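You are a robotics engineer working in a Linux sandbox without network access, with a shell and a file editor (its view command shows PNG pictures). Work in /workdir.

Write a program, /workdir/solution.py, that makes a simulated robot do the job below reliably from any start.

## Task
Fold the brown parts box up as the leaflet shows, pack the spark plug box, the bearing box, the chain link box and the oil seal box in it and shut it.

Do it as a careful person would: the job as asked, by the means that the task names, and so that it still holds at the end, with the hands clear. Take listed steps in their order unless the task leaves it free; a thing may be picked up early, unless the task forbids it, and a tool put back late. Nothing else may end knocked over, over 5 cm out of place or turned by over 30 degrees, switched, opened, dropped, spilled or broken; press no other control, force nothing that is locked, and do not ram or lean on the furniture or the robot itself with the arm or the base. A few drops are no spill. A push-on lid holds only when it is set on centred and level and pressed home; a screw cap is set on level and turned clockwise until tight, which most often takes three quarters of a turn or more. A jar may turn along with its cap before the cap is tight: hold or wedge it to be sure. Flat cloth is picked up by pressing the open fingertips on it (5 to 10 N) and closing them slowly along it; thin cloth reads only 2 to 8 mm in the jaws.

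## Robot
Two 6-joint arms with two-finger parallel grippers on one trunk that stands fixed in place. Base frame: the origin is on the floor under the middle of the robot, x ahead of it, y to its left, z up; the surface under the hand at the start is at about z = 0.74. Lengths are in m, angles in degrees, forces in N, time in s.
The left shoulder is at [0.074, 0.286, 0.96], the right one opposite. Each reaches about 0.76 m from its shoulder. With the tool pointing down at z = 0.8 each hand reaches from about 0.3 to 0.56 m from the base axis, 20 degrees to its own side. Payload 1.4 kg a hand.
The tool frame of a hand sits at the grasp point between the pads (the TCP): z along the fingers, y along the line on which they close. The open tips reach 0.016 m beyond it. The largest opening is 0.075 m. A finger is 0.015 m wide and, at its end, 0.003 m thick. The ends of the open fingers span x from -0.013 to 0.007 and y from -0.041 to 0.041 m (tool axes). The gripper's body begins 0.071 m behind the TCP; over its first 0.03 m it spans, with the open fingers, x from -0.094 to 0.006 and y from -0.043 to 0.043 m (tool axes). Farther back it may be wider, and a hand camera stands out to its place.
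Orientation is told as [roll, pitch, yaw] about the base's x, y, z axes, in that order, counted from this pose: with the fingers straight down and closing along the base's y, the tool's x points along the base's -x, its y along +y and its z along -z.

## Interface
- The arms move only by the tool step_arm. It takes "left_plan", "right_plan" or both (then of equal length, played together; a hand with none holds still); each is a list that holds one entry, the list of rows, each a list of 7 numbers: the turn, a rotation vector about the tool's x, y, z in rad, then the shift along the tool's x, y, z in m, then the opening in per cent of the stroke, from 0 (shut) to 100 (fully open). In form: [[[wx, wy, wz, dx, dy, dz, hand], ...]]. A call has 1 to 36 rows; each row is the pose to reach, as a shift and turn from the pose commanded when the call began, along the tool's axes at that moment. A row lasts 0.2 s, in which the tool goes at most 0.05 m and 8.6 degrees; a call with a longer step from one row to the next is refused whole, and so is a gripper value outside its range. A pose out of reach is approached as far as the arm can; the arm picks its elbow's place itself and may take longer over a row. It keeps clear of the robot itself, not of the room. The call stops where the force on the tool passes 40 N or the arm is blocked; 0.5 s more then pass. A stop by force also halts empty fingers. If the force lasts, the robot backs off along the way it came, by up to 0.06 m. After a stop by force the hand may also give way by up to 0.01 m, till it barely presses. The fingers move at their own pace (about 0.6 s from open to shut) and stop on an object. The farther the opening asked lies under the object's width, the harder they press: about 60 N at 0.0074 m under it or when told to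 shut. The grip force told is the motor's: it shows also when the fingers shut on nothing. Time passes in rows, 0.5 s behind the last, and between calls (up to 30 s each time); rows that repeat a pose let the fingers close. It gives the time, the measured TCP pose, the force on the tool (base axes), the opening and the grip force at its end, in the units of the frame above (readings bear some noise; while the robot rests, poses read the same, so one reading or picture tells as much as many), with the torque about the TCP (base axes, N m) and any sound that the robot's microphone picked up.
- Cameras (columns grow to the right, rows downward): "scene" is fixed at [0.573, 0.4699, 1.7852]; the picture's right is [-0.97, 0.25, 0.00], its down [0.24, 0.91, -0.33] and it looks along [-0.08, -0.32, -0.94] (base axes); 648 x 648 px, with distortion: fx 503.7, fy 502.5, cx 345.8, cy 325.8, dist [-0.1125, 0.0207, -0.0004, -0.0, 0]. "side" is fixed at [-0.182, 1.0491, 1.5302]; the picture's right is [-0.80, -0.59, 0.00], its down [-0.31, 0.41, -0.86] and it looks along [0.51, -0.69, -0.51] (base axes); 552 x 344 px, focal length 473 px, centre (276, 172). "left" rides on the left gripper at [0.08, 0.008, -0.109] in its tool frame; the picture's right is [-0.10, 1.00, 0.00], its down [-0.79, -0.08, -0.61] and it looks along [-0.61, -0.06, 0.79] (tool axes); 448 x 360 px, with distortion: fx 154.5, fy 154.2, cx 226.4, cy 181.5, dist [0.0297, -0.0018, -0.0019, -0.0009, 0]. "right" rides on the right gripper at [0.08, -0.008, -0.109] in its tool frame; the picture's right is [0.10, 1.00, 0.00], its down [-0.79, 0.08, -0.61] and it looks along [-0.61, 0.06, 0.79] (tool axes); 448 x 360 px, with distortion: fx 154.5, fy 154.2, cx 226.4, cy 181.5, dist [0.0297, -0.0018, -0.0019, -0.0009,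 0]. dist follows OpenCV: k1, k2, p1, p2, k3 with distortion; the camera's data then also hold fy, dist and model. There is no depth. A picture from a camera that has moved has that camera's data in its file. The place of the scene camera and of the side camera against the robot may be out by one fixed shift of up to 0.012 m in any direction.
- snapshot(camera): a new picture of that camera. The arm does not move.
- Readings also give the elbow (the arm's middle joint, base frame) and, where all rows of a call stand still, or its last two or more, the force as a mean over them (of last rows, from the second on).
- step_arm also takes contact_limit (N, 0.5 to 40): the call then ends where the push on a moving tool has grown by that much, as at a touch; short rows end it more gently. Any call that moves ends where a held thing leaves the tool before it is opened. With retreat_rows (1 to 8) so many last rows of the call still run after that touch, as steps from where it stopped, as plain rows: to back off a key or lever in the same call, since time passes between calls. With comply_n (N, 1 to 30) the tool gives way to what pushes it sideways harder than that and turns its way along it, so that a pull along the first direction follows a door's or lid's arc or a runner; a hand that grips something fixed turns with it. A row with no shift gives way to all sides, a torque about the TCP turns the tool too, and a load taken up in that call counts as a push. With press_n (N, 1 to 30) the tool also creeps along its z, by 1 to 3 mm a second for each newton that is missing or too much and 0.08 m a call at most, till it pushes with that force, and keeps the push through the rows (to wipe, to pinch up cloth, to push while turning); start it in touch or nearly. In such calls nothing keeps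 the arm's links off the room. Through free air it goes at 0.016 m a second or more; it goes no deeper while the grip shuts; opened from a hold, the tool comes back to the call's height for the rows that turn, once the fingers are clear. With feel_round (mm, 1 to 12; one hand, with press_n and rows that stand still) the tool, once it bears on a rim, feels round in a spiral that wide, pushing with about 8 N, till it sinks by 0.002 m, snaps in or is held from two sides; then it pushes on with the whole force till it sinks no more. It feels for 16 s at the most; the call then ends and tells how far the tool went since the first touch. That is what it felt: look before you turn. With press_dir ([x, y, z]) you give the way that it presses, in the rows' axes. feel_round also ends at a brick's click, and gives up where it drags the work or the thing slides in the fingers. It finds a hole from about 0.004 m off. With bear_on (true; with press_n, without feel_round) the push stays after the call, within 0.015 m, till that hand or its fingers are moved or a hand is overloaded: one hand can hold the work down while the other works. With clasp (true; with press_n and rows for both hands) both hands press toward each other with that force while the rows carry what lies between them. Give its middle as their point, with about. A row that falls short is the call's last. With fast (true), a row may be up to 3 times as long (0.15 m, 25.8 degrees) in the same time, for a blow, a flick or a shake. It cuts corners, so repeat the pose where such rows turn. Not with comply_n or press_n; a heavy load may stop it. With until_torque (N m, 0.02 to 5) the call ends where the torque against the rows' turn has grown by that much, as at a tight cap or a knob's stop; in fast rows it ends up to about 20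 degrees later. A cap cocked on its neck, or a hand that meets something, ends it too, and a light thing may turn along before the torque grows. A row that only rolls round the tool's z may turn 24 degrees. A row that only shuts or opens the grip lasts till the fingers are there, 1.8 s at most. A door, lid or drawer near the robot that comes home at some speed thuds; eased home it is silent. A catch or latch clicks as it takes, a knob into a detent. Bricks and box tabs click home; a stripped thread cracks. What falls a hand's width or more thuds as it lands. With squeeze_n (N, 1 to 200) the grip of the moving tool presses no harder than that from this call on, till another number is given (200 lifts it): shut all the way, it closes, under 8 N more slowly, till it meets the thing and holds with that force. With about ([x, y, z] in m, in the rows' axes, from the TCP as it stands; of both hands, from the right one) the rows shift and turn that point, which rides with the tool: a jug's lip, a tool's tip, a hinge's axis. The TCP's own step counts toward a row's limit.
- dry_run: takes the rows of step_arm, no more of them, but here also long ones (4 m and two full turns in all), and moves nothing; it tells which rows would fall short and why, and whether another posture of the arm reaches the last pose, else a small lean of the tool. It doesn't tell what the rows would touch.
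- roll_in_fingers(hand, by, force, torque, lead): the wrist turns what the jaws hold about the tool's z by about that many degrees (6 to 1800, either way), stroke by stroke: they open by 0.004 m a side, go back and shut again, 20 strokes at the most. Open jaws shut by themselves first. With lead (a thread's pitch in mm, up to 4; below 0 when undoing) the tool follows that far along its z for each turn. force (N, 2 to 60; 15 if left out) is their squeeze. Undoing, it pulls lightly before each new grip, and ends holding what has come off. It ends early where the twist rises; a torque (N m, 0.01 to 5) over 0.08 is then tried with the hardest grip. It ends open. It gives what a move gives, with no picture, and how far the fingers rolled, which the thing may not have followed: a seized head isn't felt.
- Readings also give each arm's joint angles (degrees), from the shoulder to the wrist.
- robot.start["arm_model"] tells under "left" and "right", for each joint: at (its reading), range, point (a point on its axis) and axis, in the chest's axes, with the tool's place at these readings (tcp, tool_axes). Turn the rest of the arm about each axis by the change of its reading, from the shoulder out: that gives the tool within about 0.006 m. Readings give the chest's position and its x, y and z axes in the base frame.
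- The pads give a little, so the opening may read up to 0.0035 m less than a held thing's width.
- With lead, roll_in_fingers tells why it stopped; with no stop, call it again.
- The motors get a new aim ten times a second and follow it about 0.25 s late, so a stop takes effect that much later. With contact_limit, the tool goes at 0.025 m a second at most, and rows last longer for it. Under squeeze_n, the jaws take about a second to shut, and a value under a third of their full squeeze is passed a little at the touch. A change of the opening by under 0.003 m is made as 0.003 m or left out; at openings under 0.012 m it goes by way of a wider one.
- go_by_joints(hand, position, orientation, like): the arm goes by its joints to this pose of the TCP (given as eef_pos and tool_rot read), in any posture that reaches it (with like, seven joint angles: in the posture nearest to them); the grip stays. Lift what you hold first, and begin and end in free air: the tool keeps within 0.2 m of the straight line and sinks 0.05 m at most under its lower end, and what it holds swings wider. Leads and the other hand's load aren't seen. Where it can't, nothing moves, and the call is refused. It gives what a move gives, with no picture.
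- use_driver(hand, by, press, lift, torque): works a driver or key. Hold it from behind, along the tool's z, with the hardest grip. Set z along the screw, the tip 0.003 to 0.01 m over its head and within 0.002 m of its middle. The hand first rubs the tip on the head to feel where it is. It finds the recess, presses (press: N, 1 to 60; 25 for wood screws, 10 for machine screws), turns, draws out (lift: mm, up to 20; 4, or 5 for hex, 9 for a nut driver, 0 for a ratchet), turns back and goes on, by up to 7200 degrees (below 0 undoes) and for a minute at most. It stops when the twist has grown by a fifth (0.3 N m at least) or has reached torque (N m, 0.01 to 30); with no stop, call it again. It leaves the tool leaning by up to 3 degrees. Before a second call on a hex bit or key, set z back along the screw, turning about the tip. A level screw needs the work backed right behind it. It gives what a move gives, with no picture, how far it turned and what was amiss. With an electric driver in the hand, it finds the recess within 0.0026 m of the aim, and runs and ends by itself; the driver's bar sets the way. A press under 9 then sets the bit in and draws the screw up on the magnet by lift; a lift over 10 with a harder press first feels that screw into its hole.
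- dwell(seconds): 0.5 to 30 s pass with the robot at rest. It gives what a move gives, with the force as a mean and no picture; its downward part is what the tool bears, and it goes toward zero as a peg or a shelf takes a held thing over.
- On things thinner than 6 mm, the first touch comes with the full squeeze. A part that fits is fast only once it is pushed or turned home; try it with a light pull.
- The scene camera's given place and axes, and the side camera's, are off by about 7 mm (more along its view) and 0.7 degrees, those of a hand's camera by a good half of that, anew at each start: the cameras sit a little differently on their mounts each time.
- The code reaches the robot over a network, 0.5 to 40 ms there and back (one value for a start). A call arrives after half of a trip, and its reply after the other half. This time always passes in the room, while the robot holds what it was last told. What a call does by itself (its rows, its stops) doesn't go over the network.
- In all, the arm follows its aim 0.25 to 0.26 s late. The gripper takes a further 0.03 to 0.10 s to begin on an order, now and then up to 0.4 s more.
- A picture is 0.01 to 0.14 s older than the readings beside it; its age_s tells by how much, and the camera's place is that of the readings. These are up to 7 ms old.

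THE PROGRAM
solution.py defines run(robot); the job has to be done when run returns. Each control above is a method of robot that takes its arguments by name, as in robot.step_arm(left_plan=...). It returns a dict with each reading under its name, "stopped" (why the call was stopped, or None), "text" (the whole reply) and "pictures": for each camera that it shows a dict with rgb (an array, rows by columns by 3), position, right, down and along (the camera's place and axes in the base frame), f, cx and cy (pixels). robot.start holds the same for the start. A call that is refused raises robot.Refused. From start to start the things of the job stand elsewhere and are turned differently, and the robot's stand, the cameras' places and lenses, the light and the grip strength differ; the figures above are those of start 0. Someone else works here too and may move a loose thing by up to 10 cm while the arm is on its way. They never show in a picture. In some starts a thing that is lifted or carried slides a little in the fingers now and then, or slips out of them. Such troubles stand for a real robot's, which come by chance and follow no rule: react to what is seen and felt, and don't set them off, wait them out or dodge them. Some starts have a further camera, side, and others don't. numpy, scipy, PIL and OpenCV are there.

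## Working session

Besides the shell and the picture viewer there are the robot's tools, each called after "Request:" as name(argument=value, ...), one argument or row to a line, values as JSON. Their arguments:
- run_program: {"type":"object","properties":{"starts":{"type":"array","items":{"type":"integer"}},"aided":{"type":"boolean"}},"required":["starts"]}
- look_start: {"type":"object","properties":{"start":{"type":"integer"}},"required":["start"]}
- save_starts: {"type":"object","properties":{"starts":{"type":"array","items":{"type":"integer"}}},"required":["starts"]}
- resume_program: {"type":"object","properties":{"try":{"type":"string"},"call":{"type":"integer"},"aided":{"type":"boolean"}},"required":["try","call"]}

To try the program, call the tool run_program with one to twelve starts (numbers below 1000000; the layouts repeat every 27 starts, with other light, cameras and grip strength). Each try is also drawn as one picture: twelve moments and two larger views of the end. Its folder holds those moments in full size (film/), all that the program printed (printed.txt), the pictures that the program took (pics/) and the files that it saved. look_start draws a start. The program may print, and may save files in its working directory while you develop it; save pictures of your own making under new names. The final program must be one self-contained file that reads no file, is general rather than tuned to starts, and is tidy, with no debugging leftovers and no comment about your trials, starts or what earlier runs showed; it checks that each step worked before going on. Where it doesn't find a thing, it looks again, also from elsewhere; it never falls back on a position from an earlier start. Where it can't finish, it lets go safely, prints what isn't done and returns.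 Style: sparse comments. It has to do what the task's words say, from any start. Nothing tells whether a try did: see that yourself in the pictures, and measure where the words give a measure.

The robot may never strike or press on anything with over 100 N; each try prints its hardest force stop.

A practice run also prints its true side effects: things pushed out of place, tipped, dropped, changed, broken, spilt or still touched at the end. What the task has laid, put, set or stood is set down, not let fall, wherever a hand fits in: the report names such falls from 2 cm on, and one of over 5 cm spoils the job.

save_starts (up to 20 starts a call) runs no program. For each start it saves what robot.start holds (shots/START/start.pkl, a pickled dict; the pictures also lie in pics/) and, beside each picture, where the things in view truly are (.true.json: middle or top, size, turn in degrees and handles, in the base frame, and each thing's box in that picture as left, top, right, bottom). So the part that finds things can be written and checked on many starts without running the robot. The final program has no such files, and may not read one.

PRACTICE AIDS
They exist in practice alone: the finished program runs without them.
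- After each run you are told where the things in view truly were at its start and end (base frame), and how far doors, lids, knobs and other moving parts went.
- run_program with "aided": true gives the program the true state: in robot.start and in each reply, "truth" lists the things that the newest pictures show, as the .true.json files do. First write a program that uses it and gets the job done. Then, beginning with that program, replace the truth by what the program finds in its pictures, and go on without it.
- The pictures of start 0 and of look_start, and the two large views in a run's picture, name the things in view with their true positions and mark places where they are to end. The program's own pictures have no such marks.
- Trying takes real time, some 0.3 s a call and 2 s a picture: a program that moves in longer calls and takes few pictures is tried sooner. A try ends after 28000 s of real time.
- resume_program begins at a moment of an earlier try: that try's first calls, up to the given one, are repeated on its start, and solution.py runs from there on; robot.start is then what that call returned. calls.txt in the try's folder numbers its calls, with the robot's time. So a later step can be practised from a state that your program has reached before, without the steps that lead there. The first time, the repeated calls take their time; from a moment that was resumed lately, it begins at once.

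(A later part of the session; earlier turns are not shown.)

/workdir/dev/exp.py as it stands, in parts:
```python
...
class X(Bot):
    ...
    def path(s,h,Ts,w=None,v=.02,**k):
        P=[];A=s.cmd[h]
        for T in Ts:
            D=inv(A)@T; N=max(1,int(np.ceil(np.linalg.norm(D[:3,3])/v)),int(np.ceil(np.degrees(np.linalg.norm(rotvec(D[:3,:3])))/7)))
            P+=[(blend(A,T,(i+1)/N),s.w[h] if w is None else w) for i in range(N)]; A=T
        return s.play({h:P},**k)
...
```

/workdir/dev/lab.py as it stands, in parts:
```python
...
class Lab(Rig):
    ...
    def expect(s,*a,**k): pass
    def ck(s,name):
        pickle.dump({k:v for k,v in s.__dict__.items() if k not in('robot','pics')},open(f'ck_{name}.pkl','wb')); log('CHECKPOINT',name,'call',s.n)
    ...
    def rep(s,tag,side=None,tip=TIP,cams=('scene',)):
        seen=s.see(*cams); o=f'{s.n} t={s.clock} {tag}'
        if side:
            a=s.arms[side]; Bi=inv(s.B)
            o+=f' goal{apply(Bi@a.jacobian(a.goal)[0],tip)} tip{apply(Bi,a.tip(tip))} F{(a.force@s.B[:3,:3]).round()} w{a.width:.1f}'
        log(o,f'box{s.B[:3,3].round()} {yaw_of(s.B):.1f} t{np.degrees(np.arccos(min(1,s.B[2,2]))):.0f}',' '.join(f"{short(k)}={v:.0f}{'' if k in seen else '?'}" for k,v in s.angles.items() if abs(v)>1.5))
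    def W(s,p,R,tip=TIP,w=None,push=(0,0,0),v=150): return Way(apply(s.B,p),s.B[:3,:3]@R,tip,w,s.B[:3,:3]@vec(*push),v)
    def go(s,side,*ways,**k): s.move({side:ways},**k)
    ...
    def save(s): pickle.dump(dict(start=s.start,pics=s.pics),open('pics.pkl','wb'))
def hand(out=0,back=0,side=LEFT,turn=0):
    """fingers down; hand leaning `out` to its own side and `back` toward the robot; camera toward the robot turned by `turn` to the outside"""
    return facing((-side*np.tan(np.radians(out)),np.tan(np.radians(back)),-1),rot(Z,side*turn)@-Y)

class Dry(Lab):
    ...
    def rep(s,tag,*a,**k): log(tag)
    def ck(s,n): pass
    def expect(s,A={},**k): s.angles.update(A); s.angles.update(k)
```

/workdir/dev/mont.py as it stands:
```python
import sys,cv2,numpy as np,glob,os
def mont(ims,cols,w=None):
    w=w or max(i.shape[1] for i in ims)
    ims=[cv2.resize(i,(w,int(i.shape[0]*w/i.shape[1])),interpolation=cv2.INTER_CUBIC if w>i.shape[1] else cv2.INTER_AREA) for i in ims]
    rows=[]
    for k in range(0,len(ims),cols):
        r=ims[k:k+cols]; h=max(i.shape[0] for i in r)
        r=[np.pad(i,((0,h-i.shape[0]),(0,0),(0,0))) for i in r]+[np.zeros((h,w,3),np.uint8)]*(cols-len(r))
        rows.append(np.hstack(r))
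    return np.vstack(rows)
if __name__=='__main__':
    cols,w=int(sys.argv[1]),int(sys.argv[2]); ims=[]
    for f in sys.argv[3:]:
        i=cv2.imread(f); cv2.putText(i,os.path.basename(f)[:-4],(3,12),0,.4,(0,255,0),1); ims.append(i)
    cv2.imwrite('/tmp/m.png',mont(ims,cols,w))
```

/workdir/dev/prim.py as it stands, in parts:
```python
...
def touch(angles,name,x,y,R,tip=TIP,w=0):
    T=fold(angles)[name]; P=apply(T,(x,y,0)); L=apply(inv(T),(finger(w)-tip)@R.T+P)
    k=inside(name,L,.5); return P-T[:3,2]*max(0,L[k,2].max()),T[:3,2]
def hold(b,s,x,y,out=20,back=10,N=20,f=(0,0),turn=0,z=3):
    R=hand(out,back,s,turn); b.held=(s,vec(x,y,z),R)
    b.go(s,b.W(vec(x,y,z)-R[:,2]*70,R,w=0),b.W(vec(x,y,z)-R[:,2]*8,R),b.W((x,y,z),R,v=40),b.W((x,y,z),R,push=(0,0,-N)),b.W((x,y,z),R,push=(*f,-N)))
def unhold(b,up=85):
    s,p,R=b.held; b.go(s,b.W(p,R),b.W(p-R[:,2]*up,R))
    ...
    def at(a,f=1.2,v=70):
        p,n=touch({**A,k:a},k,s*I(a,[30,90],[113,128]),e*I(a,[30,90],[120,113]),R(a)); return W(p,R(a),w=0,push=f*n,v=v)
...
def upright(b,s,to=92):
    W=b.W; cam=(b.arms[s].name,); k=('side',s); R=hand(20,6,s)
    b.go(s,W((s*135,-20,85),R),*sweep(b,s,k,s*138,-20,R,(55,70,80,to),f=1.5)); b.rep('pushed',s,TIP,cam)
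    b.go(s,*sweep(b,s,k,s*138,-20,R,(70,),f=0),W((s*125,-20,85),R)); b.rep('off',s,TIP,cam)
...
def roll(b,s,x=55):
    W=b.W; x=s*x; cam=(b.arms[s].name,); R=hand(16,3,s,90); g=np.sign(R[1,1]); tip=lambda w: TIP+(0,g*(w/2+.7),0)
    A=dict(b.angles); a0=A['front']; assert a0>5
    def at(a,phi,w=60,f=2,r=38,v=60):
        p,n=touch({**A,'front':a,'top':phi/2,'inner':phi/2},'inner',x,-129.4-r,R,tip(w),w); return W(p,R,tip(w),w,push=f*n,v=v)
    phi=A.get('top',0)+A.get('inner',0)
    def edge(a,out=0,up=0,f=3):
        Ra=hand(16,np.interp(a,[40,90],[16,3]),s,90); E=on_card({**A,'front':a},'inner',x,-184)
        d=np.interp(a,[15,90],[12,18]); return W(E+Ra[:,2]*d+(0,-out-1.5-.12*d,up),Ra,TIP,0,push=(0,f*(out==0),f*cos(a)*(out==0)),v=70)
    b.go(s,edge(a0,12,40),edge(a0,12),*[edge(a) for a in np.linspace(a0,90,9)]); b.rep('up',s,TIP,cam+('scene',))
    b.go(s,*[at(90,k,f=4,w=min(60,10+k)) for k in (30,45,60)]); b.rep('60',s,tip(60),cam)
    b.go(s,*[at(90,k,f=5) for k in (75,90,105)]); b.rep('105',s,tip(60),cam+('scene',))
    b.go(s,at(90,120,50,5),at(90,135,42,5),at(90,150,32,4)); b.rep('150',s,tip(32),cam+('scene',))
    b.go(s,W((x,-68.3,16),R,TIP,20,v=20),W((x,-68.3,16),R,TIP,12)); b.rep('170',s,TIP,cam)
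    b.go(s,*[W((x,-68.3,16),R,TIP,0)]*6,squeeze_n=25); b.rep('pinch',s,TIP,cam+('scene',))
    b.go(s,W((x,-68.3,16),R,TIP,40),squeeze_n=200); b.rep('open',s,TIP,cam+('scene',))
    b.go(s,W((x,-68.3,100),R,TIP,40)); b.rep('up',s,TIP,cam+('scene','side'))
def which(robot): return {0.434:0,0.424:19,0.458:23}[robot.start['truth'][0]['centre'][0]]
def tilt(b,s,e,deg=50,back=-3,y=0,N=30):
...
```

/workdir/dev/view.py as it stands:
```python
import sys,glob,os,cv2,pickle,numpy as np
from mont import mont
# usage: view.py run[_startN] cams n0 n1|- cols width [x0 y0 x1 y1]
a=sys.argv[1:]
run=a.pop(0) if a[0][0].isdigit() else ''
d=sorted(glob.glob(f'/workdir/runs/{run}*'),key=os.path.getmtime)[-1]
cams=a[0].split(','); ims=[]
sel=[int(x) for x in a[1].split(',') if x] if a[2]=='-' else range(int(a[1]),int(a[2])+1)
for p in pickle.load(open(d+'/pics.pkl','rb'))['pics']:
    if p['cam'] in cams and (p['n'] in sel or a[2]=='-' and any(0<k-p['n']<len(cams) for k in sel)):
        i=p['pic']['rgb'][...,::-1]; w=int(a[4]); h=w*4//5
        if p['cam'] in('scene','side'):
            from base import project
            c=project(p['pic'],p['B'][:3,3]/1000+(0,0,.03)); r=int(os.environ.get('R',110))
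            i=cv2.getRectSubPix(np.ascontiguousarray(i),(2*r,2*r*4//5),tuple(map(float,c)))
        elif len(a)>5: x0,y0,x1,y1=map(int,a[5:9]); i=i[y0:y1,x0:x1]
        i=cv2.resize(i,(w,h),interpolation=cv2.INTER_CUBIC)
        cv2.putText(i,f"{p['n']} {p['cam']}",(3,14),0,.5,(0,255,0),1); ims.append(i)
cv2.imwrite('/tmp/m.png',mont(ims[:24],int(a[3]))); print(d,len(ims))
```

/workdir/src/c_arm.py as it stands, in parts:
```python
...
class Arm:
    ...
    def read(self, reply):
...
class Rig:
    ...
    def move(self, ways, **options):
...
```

```bash
cd /workdir; python - <<'E'
p=open('dev/prim.py').read()
p=p.replace("touch({**A,'front':a,'top':phi/2,'inner':phi/2}","touch({**A,'front':a,'top':(t:=np.interp(phi,[0,40,90,120,180],[0,26,72,85,90])),'inner':phi-t}")
a=p.index("    b.go(s,*[at(90,k,f=4,w=min(60,10+k))"); z=p.index("    b.go(s,W((x,-68.3,16),R,TIP,20,v=20)")
p=p[:a]+'''    b.go(s,*[at(88,k,f=3,w=min(60,10+k)) for k in (30,45,60)]); b.rep('60',s,tip(60),cam)
    b.go(s,*[at(88,k,f=4) for k in (75,88)]); b.rep('88',s,tip(60),cam)
    b.go(s,*[at(86,k,f=0) for k in (70,)]); b.rep('ease',s,tip(60),cam)
    b.go(s,*[at(89,k,f=5) for k in (90,105)]); b.rep('105',s,tip(60),cam+('scene',)); assert b.angles['inner']>18
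    b.go(s,at(90,120,50,5),at(90,135,42,5),at(90,150,32,4)); b.rep('150',s,tip(32),cam+('scene',))
'''+p[z:]
open('dev/prim.py','w').write(p)
E
cat > solution.py <<'E'
import sys
sys.path.insert(0,'/workdir/dev')
from prim import *
def seq(b):
    unhold(b,100); b.go(LEFT,b.W((-170,0,130),hand(15,10,LEFT)))
    tilt(b,RIGHT,-1); b.expect(front=18); upright(b,RIGHT)
    b.go(RIGHT,b.W((130,-110,110),hand(14,5,RIGHT,45)),b.W((55,-195,90),hand(14,5,RIGHT,90)))
    hold(b,LEFT,-48,10,26,N=25,turn=0); b.ck('lifted')
    roll(b,RIGHT); b.ck('rolled')
def run(robot):
    b=Lab(robot,0,('029','ears'))
    try: seq(b)
    finally: b.save()
E
```

```text
(no output)
```

Request:
resume_program(
  try="029_start0",
  call=75,
  aided=true,
)

```text
start 0: the program ran to its end; ended at 160 s after 44 calls; force stops 0; side effects: pk box is still touched; picture: runs/030_start0/film.png
truly, at the start (base frame, m): brown parts box middle [0.434, 0.036, 0.741], turned -108.0 degrees; spark plug box middle [0.468, -0.346, 0.76], turned 53.0 degrees; brown parts box inside top [0.436, 0.035, 0.743], turned -108.0 degrees; bearing box middle [0.519, -0.279, 0.758], turned 53.0 degrees; chain link box middle [0.375, -0.276, 0.758], turned 53.0 degrees; oil seal box middle [0.427, -0.209, 0.757], turned 53.0 degrees; brown parts box inner wall middle [0.287, 0.083, 0.741], turned to -0.0 degrees (shut 90.0, open 0.0); brown parts box wall top middle [0.314, 0.074, 0.741], turned to -0.0 degrees (shut 90.0, open 0.0); brown parts box front wall middle [0.341, 0.066, 0.741], turned to -0.0 degrees (shut 90.0, open 0.0); brown parts box right front ear middle [0.304, -0.051, 0.741], turned to -0.0 degrees (shut 90.0, open 0.0); brown parts box right side middle [0.397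, -0.08, 0.741], turned to 0.0 degrees (shut 90.0, open 0.0); brown parts box left front ear middle [0.378, 0.182, 0.741], turned to -0.0 degrees (shut 90.0, open 0.0); order board middle [0.449, -0.276, 0.744], turned 53.0 degrees; brown parts box left side middle [0.471, 0.152, 0.741], turned to 0.0 degrees (shut 90.0, open 0.0); brown parts box back wall middle [0.527, 0.006, 0.741], turned to -0.0 degrees (shut 90.0, open 0.0); brown parts box right back ear middle [0.489, -0.11, 0.741], turned to 0.0 degrees (shut 90.0, open 0.0)
truly, at the end (base frame, m): brown parts box middle [0.473, 0.061, 0.741], turned -95.0 degrees; spark plug box middle [0.468, -0.346, 0.76], turned 53.0 degrees; brown parts box inside top [0.474, 0.061, 0.743], turned -95.0 degrees; bearing box middle [0.519, -0.279, 0.758], turned 53.0 degrees; chain link box middle [0.375, -0.276, 0.758], turned 53.0 degrees; oil seal box middle [0.427, -0.209, 0.757], turned 53.0 degrees; brown parts box left side middle [0.481, 0.161, 0.767], turned to 81.3 degrees (shut 90.0, open 0.0); brown parts box inner wall middle [0.388, 0.069, 0.803], turned to 65.4 degrees (shut 90.0, open 0.0); brown parts box left front ear middle [0.406, 0.139, 0.771], turned to 80.4 degrees (shut 90.0, open 0.0); brown parts box right front ear middle [0.396, -0.001, 0.768], turned to 85.2 degrees (shut 90.0, open 0.0); brown parts box wall top middle [0.368, 0.07, 0.785], turned to 26.5 degrees (shut 90.0, open 0.0); brown parts box left back ear middle [0.578, 0.156, 0.766], turned to -6.2 degrees (shut 90.0, open 0.0); brown parts box back wall middle [0.569, 0.053, 0.742], turned to 0.0 degrees (shut 90.0, open 0.0); brown parts box front wall middle [0.385, 0.069, 0.761], turned to 50.9 degrees (shut 90.0, open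 0.0); brown parts box right side middle [0.464, -0.036, 0.767], turned to 87.4 degrees (shut 90.0, open 0.0); brown parts box right back ear middle [0.555, -0.059, 0.766], turned to -32.9 degrees (shut 90.0, open 0.0)
truly, parts that move: brown parts box inner wall turns from 90 (shut) to 0 (open) degrees: -0 at the start, -0 to 114.6 on the way, 65.4 at the end; brown parts box wall top turns from 90 (shut) to 0 (open) degrees: -0 at the start, -0 to 54.7 on the way, 26.5 at the end; brown parts box front wall turns from 90 (shut) to 0 (open) degrees: -0 at the start, -0 to 92.8 on the way, 50.9 at the end; brown parts box right front ear turns from 90 (shut) to 0 (open) degrees: -0 at the start, -68.6 to 146.9 on the way, 85.2 at the end; brown parts box right side turns from 90 (shut) to 0 (open) degrees: 0 at the start, 0 to 158 on the way, 87.4 at the end; brown parts box left front ear turns from 90 (shut) to 0 (open) degrees: -0 at the start, -19.9 to 144.7 on the way, 80.4 at the end; brown parts box left side turns from 90 (shut) to 0 (open) degrees: 0 at the start, 0 to 143.5 on the way, 81.3 at the end; brown parts box back wall turns from 90 (shut) to 0 (open) degrees: -0 at the start, -0.9 to -0 on the way, 0 at the end
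```

```bash
cd /workdir; dev/ll | sed 's/ t=[0-9.]*//' | cut -c1-220; cd dev; python view.py right 93 140 4 330 100 0 348 200
```

```text
== 030_start0
80 grip goal[104.4  -2.5  28.5] tip[103.4  -0.9  29.4] F[ 1. -5.  0.] w2.0 box[461.  51. 742.] -93.8 t1 Rfe=82 Rs=79 Lfe=80 Ls=81 Rbe=-33 Lbe=-6
83 tilted goal[97.6  6.2 28.1] tip[99.9 -0.2 29.3] F[-3.  2. -1.] w2.4 box[425.  51. 793.] -92.7 t47 front=47 Rfe=81 Rs=81 Lfe=80? Ls=81 Rbe=-33 Lbe=-6
86 down goal[115.9  -9.1 102.7] tip[114.7  -8.4 101.6] F[-1.  1. -3.] w29.6 box[470.  54. 740.] -94.2 t0 front=20 Rfe=81 Rs=80 Lfe=79 Ls=81 Rbe=-33 Lbe=-6
88 pushed goal[106.9 -18.1  43.1] tip[105.9 -19.2  42.8] F[ 4. -6.  2.] w0.0 box[471.  62. 740.] -95.4 t0 front=19 Rfe=81 Rs=81 Lfe=79 Ls=81 Rbe=-33 Lbe=-6
90 off goal[125. -20.  85.] tip[124.1 -18.2  83.4] F[-1.  1. -3.] w0.0 box[471.  62. 740.] -95.4 t0 front=19 Rfe=81 Rs=81 Lfe=79 Ls=81 Rbe=-33 Lbe=-6
CHECKPOINT lifted call 92
95 up goal[ 50.3 -73.6  96.6] tip[ 52.1 -72.6  96.7] F[ 5. -6.  1.] w0.0 box[472.  62. 740.] -95.6 t0 inner=6 top=7 front=84 Rfe=88 Rs=81 Lfe=88 Ls=78 Rbe=-33? Lbe=-6
97 60 goal[ 54.9 -38.8  80.4] tip[ 52.9 -40.6  81.1] F[ 4. -7.  5.] w59.6 box[472.  62. 740.] -95.4 t0 inner=14 top=33 front=93 Rfe=108 Rs=81 Lfe=102 Ls=78 Rbe=-33? Lbe=-6
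99 88 goal[ 55.  -29.5  60.9] tip[ 53.  -32.1  62. ] F[ 2. -5. 12.] w59.6 box[472.  62. 740.] -95.4 t0 inner=23 top=55 front=93 Rfe=108 Rs=81 Lfe=107 Ls=81 Rbe=-33 Lbe=-6
101 ease goal[ 55.  -36.7  75.3] tip[ 52.5 -38.   75.5] F[-5.  3. -0.] w59.6 box[472.  62. 740.] -95.4 t0 inner=15 top=46 front=91 Rfe=97 Rs=82 Lfe=97 Ls=82 Rbe=-33 Lbe=-6
104 105 goal[ 54.7 -28.4  48. ] tip[ 52.6 -35.6  48.9] F[ 2. -5. 13.] w59.6 box[472.  62. 740.] -95.3 t0 inner=72 top=34 front=91 Rfe=94 Rs=82 Lfe=94 Ls=82 Rbe=-33 Lbe=-6
107 150 goal[ 54.2 -18.6  36.3] tip[ 52.9 -37.4  37.9] F[ 1. -5. 15.] w33.2 box[472.  61. 740.] -95.0 t0 inner=90 top=36 front=91 Rfe=93 Rs=84 Lfe=93 Ls=84 Rbe=-33 Lbe=-6
109 170 goal[ 55.  -68.3  16. ] tip[ 51.  -64.7  33.1] F[ 5. -3. 29.] w18.8 box[472.  61. 740.] -95.0 t0 inner=111 top=37 front=89 Rfe=90 Rs=85 Lfe=90 Ls=85 Rbe=-33 Lbe=-6
112 pinch goal[ 55.  -68.3  16. ] tip[ 52.1 -65.7  30. ] F[ 5. -5. 22.] w14.0 box[472.  61. 740.] -95.0 t0 inner=115 top=49 front=90 Rfe=90 Rs=87 Lfe=90 Ls=87 Rbe=-33 Lbe=-6
115 open goal[ 55.4 -68.1  16. ] tip[ 49.4 -64.   33.7] F[ 3. -2. -0.] w40.0 box[472.  61. 740.] -95.1 t0 inner=98 top=39 front=87 Rfe=89 Rs=87 Lfe=89 Ls=87 Rbe=-33 Lbe=-6
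119 up goal[ 54.6 -68.7 100. ] tip[ 52.9 -64.7  99.6] F[-0.  0. -4.] w40.0 box[473.  61. 740.] -95.0 t0 inner=65 top=26 front=51 Rfe=85 Rs=87 Lfe=80 Ls=81 Rbe=-33 Lbe=-6
CHECKPOINT rolled call 119
/workdir/runs/030_start0 10
```

View /tmp/m.png

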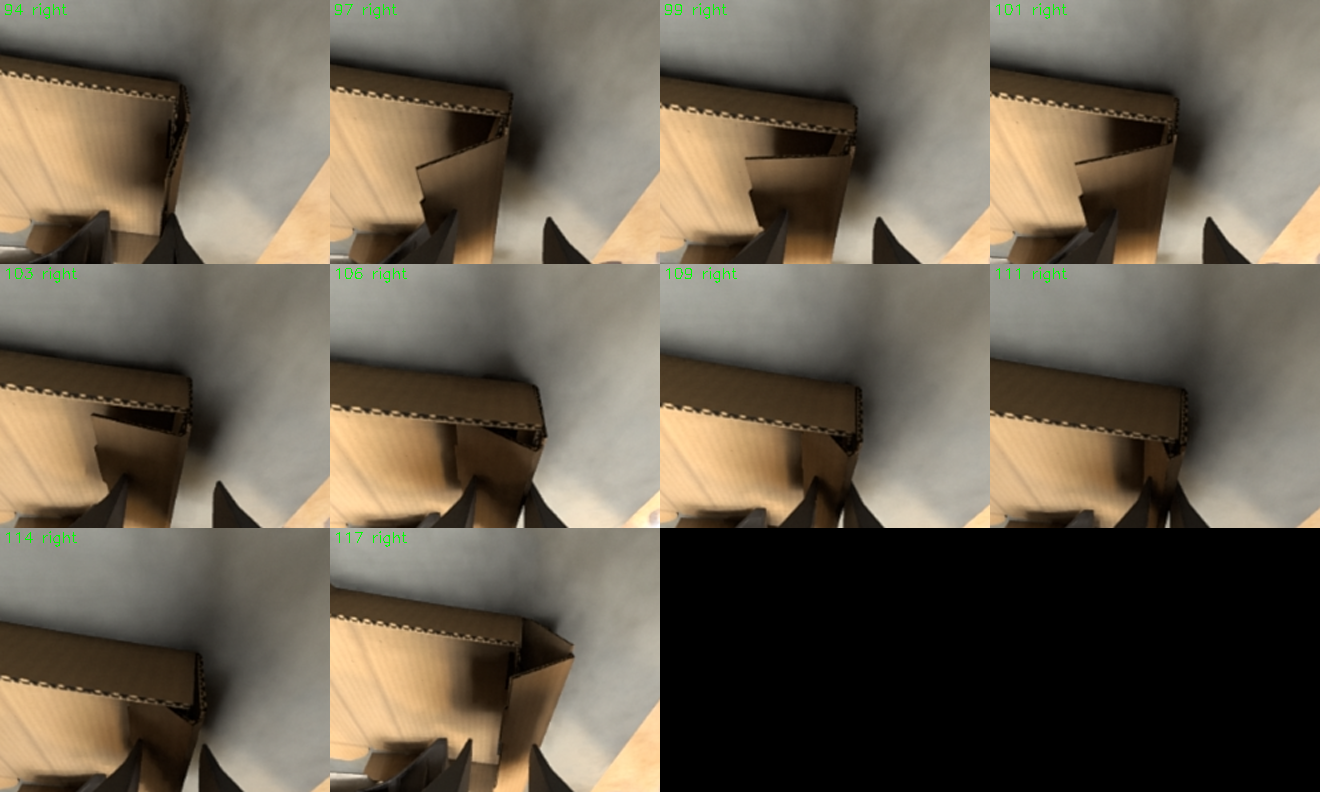

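```bash
cd /workdir; python - <<'E'
p=open('dev/prim.py').read()
a=p.index("    b.go(s,*[at(89,k,f=5) for k in (90,105)])"); z=p.index("    b.go(s,W((x,-68.3,100),R,TIP,40))")
p=p[:a]+'''    def arc(phi,r=44,f=4,pull=3,v=50):
        d=Y*sin(phi)+Z*cos(phi); n=Y*cos(phi)-Z*sin(phi); P=vec(x,-65,53)+r*d-1.5*n; w=float(np.clip(P[1]+79,12,60))
        return W(P,R,tip(w),w,push=f*n+pull*d,v=v)
    b.go(s,arc(75),arc(90),arc(105)); b.rep('105',s,tip(b.arms[s].width),cam); assert b.angles['inner']>18
    b.go(s,arc(120),arc(135)); b.rep('135',s,tip(b.arms[s].width),cam)
    b.go(s,arc(150),arc(160)); b.rep('160',s,tip(b.arms[s].width),cam)
    b.go(s,arc(170,pull=6),arc(180,pull=8)); b.rep('180',s,tip(b.arms[s].width),cam)
    E=W((x,-68.3,8),R,TIP,0,push=-10*Z)
    b.go(s,*[E]*7,squeeze_n=15); b.rep('pinch15',s,TIP,cam)
    b.go(s,*[E]*5,squeeze_n=200); b.rep('pinch60',s,TIP,cam+('scene',))
    b.go(s,W((x,-68.3,10),R,TIP,30)); b.rep('open',s,TIP,cam+('scene',))
'''+p[z:]
open('dev/prim.py','w').write(p)
E
cat > solution.py <<'E'
import sys
sys.path.insert(0,'/workdir/dev')
from prim import *
def run(robot):
    b=Lab(robot,0,('030','lifted'))
    try: roll(b,RIGHT); b.ck('rolled')
    finally: b.save()
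E
```

```text
(no output)
```

Request:
resume_program(
  try="030_start0",
  call=92,
  aided=true,
)

```text
start 0: the program ran to its end; ended at 160 s after 29 calls; force stops 0; side effects: pk box is still touched; picture: runs/031_start0/film.png
truly, at the start (base frame, m): brown parts box middle [0.434, 0.036, 0.741], turned -108.0 degrees; spark plug box middle [0.468, -0.346, 0.76], turned 53.0 degrees; brown parts box inside top [0.436, 0.035, 0.743], turned -108.0 degrees; bearing box middle [0.519, -0.279, 0.758], turned 53.0 degrees; chain link box middle [0.375, -0.276, 0.758], turned 53.0 degrees; oil seal box middle [0.427, -0.209, 0.757], turned 53.0 degrees; brown parts box inner wall middle [0.287, 0.083, 0.741], turned to -0.0 degrees (shut 90.0, open 0.0); brown parts box wall top middle [0.314, 0.074, 0.741], turned to -0.0 degrees (shut 90.0, open 0.0); brown parts box front wall middle [0.341, 0.066, 0.741], turned to -0.0 degrees (shut 90.0, open 0.0); brown parts box right front ear middle [0.304, -0.051, 0.741], turned to -0.0 degrees (shut 90.0, open 0.0); brown parts box right side middle [0.397, -0.08, 0.741], turned to 0.0 degrees (shut 90.0, open 0.0); brown parts box left front ear middle [0.378, 0.182, 0.741], turned to -0.0 degrees (shut 90.0, open 0.0); order board middle [0.449, -0.276, 0.744], turned 53.0 degrees; brown parts box left side middle [0.471, 0.152, 0.741], turned to 0.0 degrees (shut 90.0, open 0.0); brown parts box back wall middle [0.527, 0.006, 0.741], turned to -0.0 degrees (shut 90.0, open 0.0); brown parts box right back ear middle [0.489, -0.11, 0.741], turned to 0.0 degrees (shut 90.0, open 0.0)
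truly, at the end (base frame, m): brown parts box middle [0.472, 0.061, 0.741], turned -95.0 degrees; spark plug box middle [0.468, -0.346, 0.76], turned 53.0 degrees; brown parts box inside top [0.474, 0.061, 0.743], turned -95.0 degrees; bearing box middle [0.519, -0.279, 0.758], turned 53.0 degrees; chain link box middle [0.375, -0.276, 0.758], turned 53.0 degrees; oil seal box middle [0.427, -0.209, 0.757], turned 53.0 degrees; brown parts box left side middle [0.481, 0.161, 0.767], turned to 81.3 degrees (shut 90.0, open 0.0); brown parts box inner wall middle [0.389, 0.069, 0.801], turned to 67.0 degrees (shut 90.0, open 0.0); brown parts box left front ear middle [0.406, 0.14, 0.771], turned to 80.4 degrees (shut 90.0, open 0.0); brown parts box right front ear middle [0.396, 0.0, 0.768], turned to 85.4 degrees (shut 90.0, open 0.0); brown parts box left back ear middle [0.578, 0.156, 0.766], turned to -6.2 degrees (shut 90.0, open 0.0); brown parts box wall top middle [0.368, 0.071, 0.785], turned to 29.8 degrees (shut 90.0, open 0.0); brown parts box back wall middle [0.569, 0.053, 0.742], turned to 0.0 degrees (shut 90.0, open 0.0); brown parts box front wall middle [0.385, 0.069, 0.761], turned to 50.9 degrees (shut 90.0, open 0.0); brown parts box right side middle [0.463, -0.036, 0.767], turned to 87.7 degrees (shut 90.0, open 0.0); brown parts box right back ear middle [0.554, -0.059, 0.766], turned to -32.4 degrees (shut 90.0, open 0.0)
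truly, parts that move: brown parts box inner wall turns from 90 (shut) to 0 (open) degrees: -0 at the start, -0 to 120.7 on the way, 67 at the end; brown parts box wall top turns from 90 (shut) to 0 (open) degrees: -0 at the start, -0 to 58.7 on the way, 29.8 at the end; brown parts box front wall turns from 90 (shut) to 0 (open) degrees: -0 at the start, -0 to 92.7 on the way, 50.9 at the end; brown parts box right front ear turns from 90 (shut) to 0 (open) degrees: -0 at the start, -0 to 107.7 on the way, 85.4 at the end; brown parts box right side turns from 90 (shut) to 0 (open) degrees: 0 at the start, 0 to 88.2 on the way, 87.7 at the end; brown parts box left front ear turns from 90 (shut) to 0 (open) degrees: -0 at the start, -0 to 106.6 on the way, 80.4 at the end; brown parts box left side turns from 90 (shut) to 0 (open) degrees: 0 at the start, 0 to 87.6 on the way, 81.3 at the end; brown parts box back wall turns from 90 (shut) to 0 (open) degrees: -0 at the start, -0.9 to -0 on the way, 0 at the end
```

```bash
cd /workdir; dev/ll | sed 's/ t=[0-9.]*//; s/Rbe.*//' | cut -c1-220
```

```text
== 031_start0
95 up goal[ 50.3 -73.6  96.6] tip[ 52.1 -72.6  96.7] F[ 6. -8.  1.] w0.0 box[472.  62. 740.] -95.6 t0 inner=6 top=7 front=84 Rfe=88 Rs=81 Lfe=88 Ls=78 
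97 60 goal[ 54.6 -38.9  80.4] tip[ 52.2 -40.9  81.5] F[ 5. -7.  4.] w59.6 box[472.  62. 740.] -95.3 t0 inner=14 top=33 front=93 Rfe=108 Rs=81 Lfe=102 Ls=78 
99 88 goal[ 55.  -29.5  60.9] tip[ 52.3 -31.8  63.2] F[ 0. -3. 11.] w59.6 box[472.  62. 740.] -95.3 t0 inner=23 top=54 front=93 Rfe=107 Rs=81 Lfe=107 Ls=81 
101 ease goal[ 55.  -36.7  75.3] tip[ 52.1 -37.3  75.6] F[-2.  1. -1.] w59.6 box[472.  62. 740.] -95.3 t0 inner=15 top=46 front=91 Rfe=97 Rs=82 Lfe=97 Ls=82 
103 105 goal[ 55.  -21.4  43.1] tip[ 52.7 -26.4  43.4] F[ 1. -2. 10.] w58.4 box[472.  62. 740.] -95.3 t0 inner=81 top=31 front=91 Rfe=94 Rs=82 Lfe=94 Ls=82 
105 135 goal[ 55.  -32.9  22.9] tip[ 49.7 -29.1  28. ] F[ 2. -0. 18.] w46.0 box[472.  62. 740.] -95.3 t0 inner=92 top=34 front=91 Rfe=93 Rs=83 Lfe=93 Ls=83 
107 160 goal[ 55.  -46.6  12.3] tip[ 49.5 -41.4  22. ] F[ 2.  1. 26.] w34.4 box[472.  62. 740.] -95.3 t0 inner=106 top=33 front=89 Rfe=89 Rs=84 Lfe=89 Ls=84 
109 180 goal[ 55.  -58.9   9.2] tip[ 51.1 -52.8  19.8] F[ 3.  1. 27.] w24.8 box[472.  62. 740.] -95.3 t0 inner=112 top=39 front=89 Rfe=90 Rs=85 Lfe=89 Ls=85 
111 pinch15 goal[ 55.  -68.3   8. ] tip[ 51.2 -66.4   7. ] F[ 3. -5. 10.] w12.4 box[472.  62. 740.] -95.3 t0 inner=118 top=57 front=90 Rfe=90 Rs=88 Lfe=90 Ls=87 
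114 pinch60 goal[ 55.  -68.3   8. ] tip[ 51.8 -68.    6.4] F[-8.  5. 10.] w8.8 box[472.  62. 740.] -95.3 t0 inner=121 top=59 front=90 Rfe=90 Rs=88 Lfe=90 Ls=88 
117 open goal[ 55.  -68.3  10. ] tip[ 52.6 -59.7  11.8] F[-1.  1.  0.] w30.4 box[472.  62. 740.] -95.3 t0 inner=108 top=46 front=89 Rfe=90 Rs=88 Lfe=90 Ls=87 
121 up goal[ 54.4 -68.9 100. ] tip[ 53.8 -62.7 100.1] F[-1.  1. -2.] w39.6 box[472.  61. 740.] -95.1 t0 inner=67 top=30 front=51 Rfe=85 Rs=88 Lfe=80 Ls=81 
CHECKPOINT rolled call 121
```

```bash
cd /workdir; python - <<'E'
p=open('dev/prim.py').read()
a=p.index("    E=W((x,-68.3,8),R,TIP,0,push=-10*Z)"); z=p.index("    b.go(s,W((x,-68.3,100),R,TIP,40))")
p=p[:a]+'''    E=W((x,-68.3,10),R,TIP,0,push=-6*Z)
    b.go(s,*[E]*7,squeeze_n=12); b.rep('pinch',s,TIP,cam)
    Q=hand(22,5,-s); o,p0,R0=b.held
    b.go(-s,W(p0,R0),W(p0-R0[:,2]*75,R0),W((-x,-67,75),Q),W((-x,-67,58),Q,v=40)); b.ck('pinched')
    for N in (10,18,26,33):
        b.go(-s,W((-x,-67,54),Q,push=-N*Z)); b.rep(f'press{N}',-s,TIP,cam)
    b.go(s,*[E]*5,squeeze_n=200); b.rep('pinch60',s,TIP,cam)
    b.move({s:[W((x,-68.3,10),R,TIP,30)],-s:[W((-x,-67,54),Q,push=-25*Z)]}); b.rep('open',s,TIP,cam)
    b.go(-s,W((-x,-67,54),Q),W((-x-30,-50,110),Q)); b.rep('free',s,TIP,cam)
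'''+p[z:]
open('dev/prim.py','w').write(p)
E
```

```text
(no output)
```

Request:
resume_program(
  try="030_start0",
  call=92,
  aided=true,
)

```text
start 0: the program ran to its end; ended at 171 s after 38 calls; force stops 0; side effects: pk box front is still touched; pk box inner is still touched; picture: runs/032_start0/film.png
truly, at the start (base frame, m): brown parts box middle [0.434, 0.036, 0.741], turned -108.0 degrees; spark plug box middle [0.468, -0.346, 0.76], turned 53.0 degrees; brown parts box inside top [0.436, 0.035, 0.743], turned -108.0 degrees; bearing box middle [0.519, -0.279, 0.758], turned 53.0 degrees; chain link box middle [0.375, -0.276, 0.758], turned 53.0 degrees; oil seal box middle [0.427, -0.209, 0.757], turned 53.0 degrees; brown parts box inner wall middle [0.287, 0.083, 0.741], turned to -0.0 degrees (shut 90.0, open 0.0); brown parts box wall top middle [0.314, 0.074, 0.741], turned to -0.0 degrees (shut 90.0, open 0.0); brown parts box front wall middle [0.341, 0.066, 0.741], turned to -0.0 degrees (shut 90.0, open 0.0); brown parts box right front ear middle [0.304, -0.051, 0.741], turned to -0.0 degrees (shut 90.0, open 0.0); brown parts box right side middle [0.397, -0.08, 0.741], turned to 0.0 degrees (shut 90.0, open 0.0); brown parts box left front ear middle [0.378, 0.182, 0.741], turned to -0.0 degrees (shut 90.0, open 0.0); order board middle [0.449, -0.276, 0.744], turned 53.0 degrees; brown parts box left side middle [0.471, 0.152, 0.741], turned to 0.0 degrees (shut 90.0, open 0.0); brown parts box back wall middle [0.527, 0.006, 0.741], turned to -0.0 degrees (shut 90.0, open 0.0); brown parts box right back ear middle [0.489, -0.11, 0.741], turned to 0.0 degrees (shut 90.0, open 0.0)
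truly, at the end (base frame, m): brown parts box middle [0.453, 0.057, 0.801], turned -97.0 degrees; spark plug box middle [0.468, -0.346, 0.76], turned 53.0 degrees; brown parts box inside top [0.455, 0.057, 0.802], turned -97.0 degrees; bearing box middle [0.519, -0.279, 0.758], turned 53.0 degrees; chain link box middle [0.375, -0.276, 0.758], turned 53.0 degrees; oil seal box middle [0.427, -0.209, 0.757], turned 53.0 degrees; brown parts box right front ear middle [0.38, 0.011, 0.853], turned to 89.4 degrees (shut 90.0, open 0.0); brown parts box left front ear middle [0.397, 0.14, 0.812], turned to 89.3 degrees (shut 90.0, open 0.0); brown parts box right side middle [0.444, -0.028, 0.855], turned to 88.3 degrees (shut 90.0, open 0.0); brown parts box inner wall middle [0.405, 0.076, 0.84], turned to 93.8 degrees (shut 90.0, open 0.0); brown parts box front wall middle [0.384, 0.076, 0.832], turned to 87.1 degrees (shut 90.0, open 0.0); brown parts box wall top middle [0.389, 0.083, 0.858], turned to 50.4 degrees (shut 90.0, open 0.0); brown parts box left side middle [0.468, 0.157, 0.796], turned to 87.5 degrees (shut 90.0, open 0.0); brown parts box left back ear middle [0.563, 0.144, 0.786], turned to -6.2 degrees (shut 90.0, open 0.0); brown parts box right back ear middle [0.533, -0.057, 0.851], turned to -32.9 degrees (shut 90.0, open 0.0); brown parts box back wall middle [0.548, 0.042, 0.793], turned to 0.2 degrees (shut 90.0, open 0.0)
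truly, parts that move: brown parts box inner wall turns from 90 (shut) to 0 (open) degrees: -0 at the start, -0 to 119.7 on the way, 93.8 at the end; brown parts box wall top turns from 90 (shut) to 0 (open) degrees: -0 at the start, -0 to 70.5 on the way, 50.4 at the end; brown parts box front wall turns from 90 (shut) to 0 (open) degrees: -0 at the start, -0 to 92.8 on the way, 87.1 at the end; brown parts box right front ear turns from 90 (shut) to 0 (open) degrees: -0 at the start, -0 to 108 on the way, 89.4 at the end; brown parts box right side turns from 90 (shut) to 0 (open) degrees: 0 at the start, 0 to 88.3 on the way, 88.3 at the end; brown parts box left front ear turns from 90 (shut) to 0 (open) degrees: -0 at the start, -0 to 107.1 on the way, 89.3 at the end; brown parts box left side turns from 90 (shut) to 0 (open) degrees: 0 at the start, 0 to 88.3 on the way, 87.5 at the end; brown parts box back wall turns from 90 (shut) to 0 (open) degrees: -0 at the start, -1.2 to 0.2 on the way, 0.2 at the end
```

```bash
cd /workdir; dev/ll | sed 's/ t=[0-9.]*//; s/Rbe.*//; s/box\[.*t0//' | tail -n +9 | cut -c1-220
```

```text
109 180 goal[ 55.  -58.9   9.2] tip[ 51.1 -52.6  20.1] F[ 3.  2. 28.] w24.8  inner=112 top=38 front=89 Rfe=90 Rs=85 Lfe=89 Ls=85 
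111 pinch goal[ 55.  -68.3  10. ] tip[ 51.5 -63.6  11.9] F[ 4. -4. 11.] w19.2  inner=113 top=52 front=90 Rfe=90 Rs=87 Lfe=90 Ls=87 
CHECKPOINT pinched call 112
114 press10 goal[-55.  -64.1  54.6] tip[-54.6 -65.4  54.9] F[-1. -3. 16.] w0.0 box[472.  62. 743.] -95.1 t3 inner=119 top=60 front=90 Rfe=90 Rs=88 Lfe=90 Ls=88 
116 press18 goal[-55.3 -66.8  53.3] tip[-55.1 -65.5  54.5] F[-2.  4. 18.] w0.0 box[471.  62. 743.] -95.1 t3 inner=119 top=61 front=90 Rfe=90 Rs=88 Lfe=90 Ls=88 
118 press26 goal[-55.2 -67.   54. ] tip[-56.  -66.1  53.5] F[-2.  3. 21.] w0.0 box[471.  62. 743.] -95.1 t3 inner=118 top=61 front=90 Rfe=90 Rs=88 Lfe=90 Ls=88 
120 press33 goal[-54.8 -67.3  54.3] tip[-55.8 -67.6  52.4] F[-3.  1. 26.] w0.0 box[471.  62. 743.] -95.3 t2 inner=116 top=64 front=90 Rfe=90 Rs=88 Lfe=90 Ls=88 
122 pinch60 goal[ 54.3 -67.2  10.3] tip[ 52.3 -67.6   8. ] F[-5.  3.  8.] w8.4 box[471.  61. 744.] -95.3 t3 inner=115 top=65 front=90 Rfe=90 Rs=88 Lfe=90 Ls=88 
124 open goal[ 55.  -68.9   9.7] tip[ 56.3 -67.9   9.2] F[-6.  5. -3.] w30.4  inner=104 top=70 front=90 Rfe=90 Rs=88 Lfe=90 Ls=88 
126 free goal[ 55.5 -65.1   9.7] tip[ 55.4 -60.1  10.6] F[ 0.  0. -2.] w29.6  inner=99 top=57 front=88 Rfe=90 Rs=88 Lfe=89 Ls=88 
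130 up goal[ 60.  -54.2  18.7] tip[ 56.6 -52.6  18. ] F[-1.  0. -4.] w38.4 box[453.  57. 800.] -97.5 t18 inner=94 top=50 front=87 Rfe=89 Rs=88 Lfe=89 Ls=88 
CHECKPOINT rolled call 130
```

```bash
cd /workdir; cat > solution.py <<'E'
import sys
sys.path.insert(0,'/workdir/dev')
from prim import *
def run(robot):
    b=Lab(robot,0,('032','pinched')); W=b.W; s=RIGHT; x=55; cam=('right',)
    R=hand(16,3,s,90); Q=hand(22,5,-s); g=np.sign(R[1,1]); tip=lambda w: TIP+(0,-g*w/2,0)
    E=lambda w,z=12: W((x,-73.5,z),R,tip(w),w)
    try:
        b.go(s,*[E(9)]*5,squeeze_n=200); b.rep('pinch',s,TIP,cam)
        b.go(s,E(40,16)); b.rep('40',s,TIP,cam)
        for N in (10,20,30):
            b.go(-s,W((-x,-66,54),Q,push=-N*Z)); b.rep(f'press{N}',-s,TIP,cam)
        for w in (30,20,14,9,0):
            b.go(s,E(w),E(w)); b.rep(f'w{w}',s,TIP,cam)
        b.go(s,E(30)); b.rep('open',s,TIP,cam)
        b.go(-s,W((-x,-67,54),Q),W((-x-30,-50,110),Q)); b.rep('free',s,TIP,cam)
        b.go(s,E(50),E(50,100)); b.rep('up',s,TIP,cam+('scene',)); b.ck('rolled')
    finally: b.save()
E
```

```text
(no output)
```

Request:
resume_program(
  try="032_start0",
  call=112,
  aided=true,
)

```text
start 0: the program crashed; ended at 164 s after 5 calls; force stops 0; side effects: pk box front is still touched; pk box inner is still touched; picture: runs/033_start0/film.png
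truly, at the start (base frame, m): brown parts box middle [0.434, 0.036, 0.741], turned -108.0 degrees; spark plug box middle [0.468, -0.346, 0.76], turned 53.0 degrees; brown parts box inside top [0.436, 0.035, 0.743], turned -108.0 degrees; bearing box middle [0.519, -0.279, 0.758], turned 53.0 degrees; chain link box middle [0.375, -0.276, 0.758], turned 53.0 degrees; oil seal box middle [0.427, -0.209, 0.757], turned 53.0 degrees; brown parts box inner wall middle [0.287, 0.083, 0.741], turned to -0.0 degrees (shut 90.0, open 0.0); brown parts box wall top middle [0.314, 0.074, 0.741], turned to -0.0 degrees (shut 90.0, open 0.0); brown parts box front wall middle [0.341, 0.066, 0.741], turned to -0.0 degrees (shut 90.0, open 0.0); brown parts box right front ear middle [0.304, -0.051, 0.741], turned to -0.0 degrees (shut 90.0, open 0.0); brown parts box right side middle [0.397, -0.08, 0.741], turned to 0.0 degrees (shut 90.0, open 0.0); brown parts box left front ear middle [0.378, 0.182, 0.741], turned to -0.0 degrees (shut 90.0, open 0.0); order board middle [0.449, -0.276, 0.744], turned 53.0 degrees; brown parts box left side middle [0.471, 0.152, 0.741], turned to 0.0 degrees (shut 90.0, open 0.0); brown parts box back wall middle [0.527, 0.006, 0.741], turned to -0.0 degrees (shut 90.0, open 0.0); brown parts box right back ear middle [0.489, -0.11, 0.741], turned to 0.0 degrees (shut 90.0, open 0.0)
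truly, at the end (base frame, m): brown parts box middle [0.467, 0.057, 0.742], turned -95.0 degrees; spark plug box middle [0.468, -0.346, 0.76], turned 53.0 degrees; brown parts box inside top [0.469, 0.057, 0.743], turned -95.0 degrees; bearing box middle [0.519, -0.279, 0.758], turned 53.0 degrees; chain link box middle [0.375, -0.276, 0.758], turned 53.0 degrees; oil seal box middle [0.427, -0.209, 0.757], turned 53.0 degrees; brown parts box right front ear middle [0.393, -0.006, 0.768], turned to 89.3 degrees (shut 90.0, open 0.0); brown parts box left front ear middle [0.404, 0.13, 0.768], turned to 89.3 degrees (shut 90.0, open 0.0); brown parts box inner wall middle [0.414, 0.061, 0.78], turned to 102.2 degrees (shut 90.0, open 0.0); brown parts box front wall middle [0.394, 0.063, 0.767], turned to 86.3 degrees (shut 90.0, open 0.0); brown parts box wall top middle [0.395, 0.063, 0.795], turned to 37.8 degrees (shut 90.0, open 0.0); brown parts box right side middle [0.459, -0.04, 0.767], turned to 88.0 degrees (shut 90.0, open 0.0); brown parts box left side middle [0.475, 0.154, 0.767], turned to 88.0 degrees (shut 90.0, open 0.0); brown parts box right back ear middle [0.55, -0.063, 0.767], turned to -32.9 degrees (shut 90.0, open 0.0); brown parts box left back ear middle [0.572, 0.149, 0.767], turned to -6.2 degrees (shut 90.0, open 0.0); brown parts box back wall middle [0.564, 0.049, 0.742], turned to -0.1 degrees (shut 90.0, open 0.0)
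truly, parts that move: brown parts box inner wall turns from 90 (shut) to 0 (open) degrees: -0 at the start, -0 to 120.5 on the way, 102.2 at the end; brown parts box wall top turns from 90 (shut) to 0 (open) degrees: -0 at the start, -0 to 59.7 on the way, 37.8 at the end; brown parts box front wall turns from 90 (shut) to 0 (open) degrees: -0 at the start, -0 to 92.8 on the way, 86.3 at the end; brown parts box right front ear turns from 90 (shut) to 0 (open) degrees: -0 at the start, -0 to 108 on the way, 89.3 at the end; brown parts box right side turns from 90 (shut) to 0 (open) degrees: 0 at the start, 0 to 88 on the way, 88 at the end; brown parts box left front ear turns from 90 (shut) to 0 (open) degrees: -0 at the start, -0 to 107.1 on the way, 89.3 at the end; brown parts box left side turns from 90 (shut) to 0 (open) degrees: 0 at the start, 0 to 88 on the way, 88 at the end; brown parts box back wall turns from 90 (shut) to 0 (open) degrees: -0 at the start, -2.5 to -0 on the way, -0.1 at the end
Traceback (most recent call last):
  File "solution.py", line 12, in run
    b.go(-s,W((-x,-66,54),Q,push=-N*Z)); b.rep(f'press{N}',-s,TIP,cam)
    ~~~~^^^^^^^^^^^^^^^^^^^^^^^^^^^^^^^
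  File "/workdir/dev/lab.py", line 74, in go
    def go(s,side,*ways,**k): s.move({side:ways},**k)
                              ~~~~~~^^^^^^^^^^^^^^^^^
  File "/workdir/src/c_arm.py", line 201, in move
    self.play({s: sum(legs, []) for s, legs in plans.items()}, **options)
    ~~~~~~~~~^^^^^^^^^^^^^^^^^^^^^^^^^^^^^^^^^^^^^^^^^^^^^^^^^^^^^^^^^^^^
  File "/workdir/dev/lab.py", line 56, in play
    super().play(plans,**o)
    ~~~~~~~~~~~~^^^^^^^^^^^
  File "/workdir/src/c_arm.py", line 192, in play
    raise Failed(f"the arm stopped: {stopped}")
a_geom.Failed: the arm stopped: stopped in row 1 (right hand): the held thing left the tool; the commanded pose is now the measured one
```

```bash
cd /workdir; dev/ll | sed 's/ t=[0-9.]*//; s/Rbe.*//; s/box\[.*t0//' | cut -c1-220
```

```text
== 033_start0
114 pinch goal[ 52.2 -66.9  10.7] tip[ 51.7 -67.7   9.3] F[-1.  1.  0.] w9.6 box[470.  59. 743.] -95.1 t2 inner=120 top=58 front=90 Rfe=90 Rs=88 Lfe=90 Ls=88 
116 40 goal[ 52.3 -52.1  16.1] tip[ 54.3 -52.5  15.4] F[-4.  2.  0.] w41.2 box[468.  57. 744.] -95.3 t3 inner=103 top=38 front=87 Rfe=89 Rs=88 Lfe=89 Ls=88 back=-2 
   # 117 ['stopped in row 1 (right hand): the held thing left the tool; the commanded pose is now the measured one']
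```

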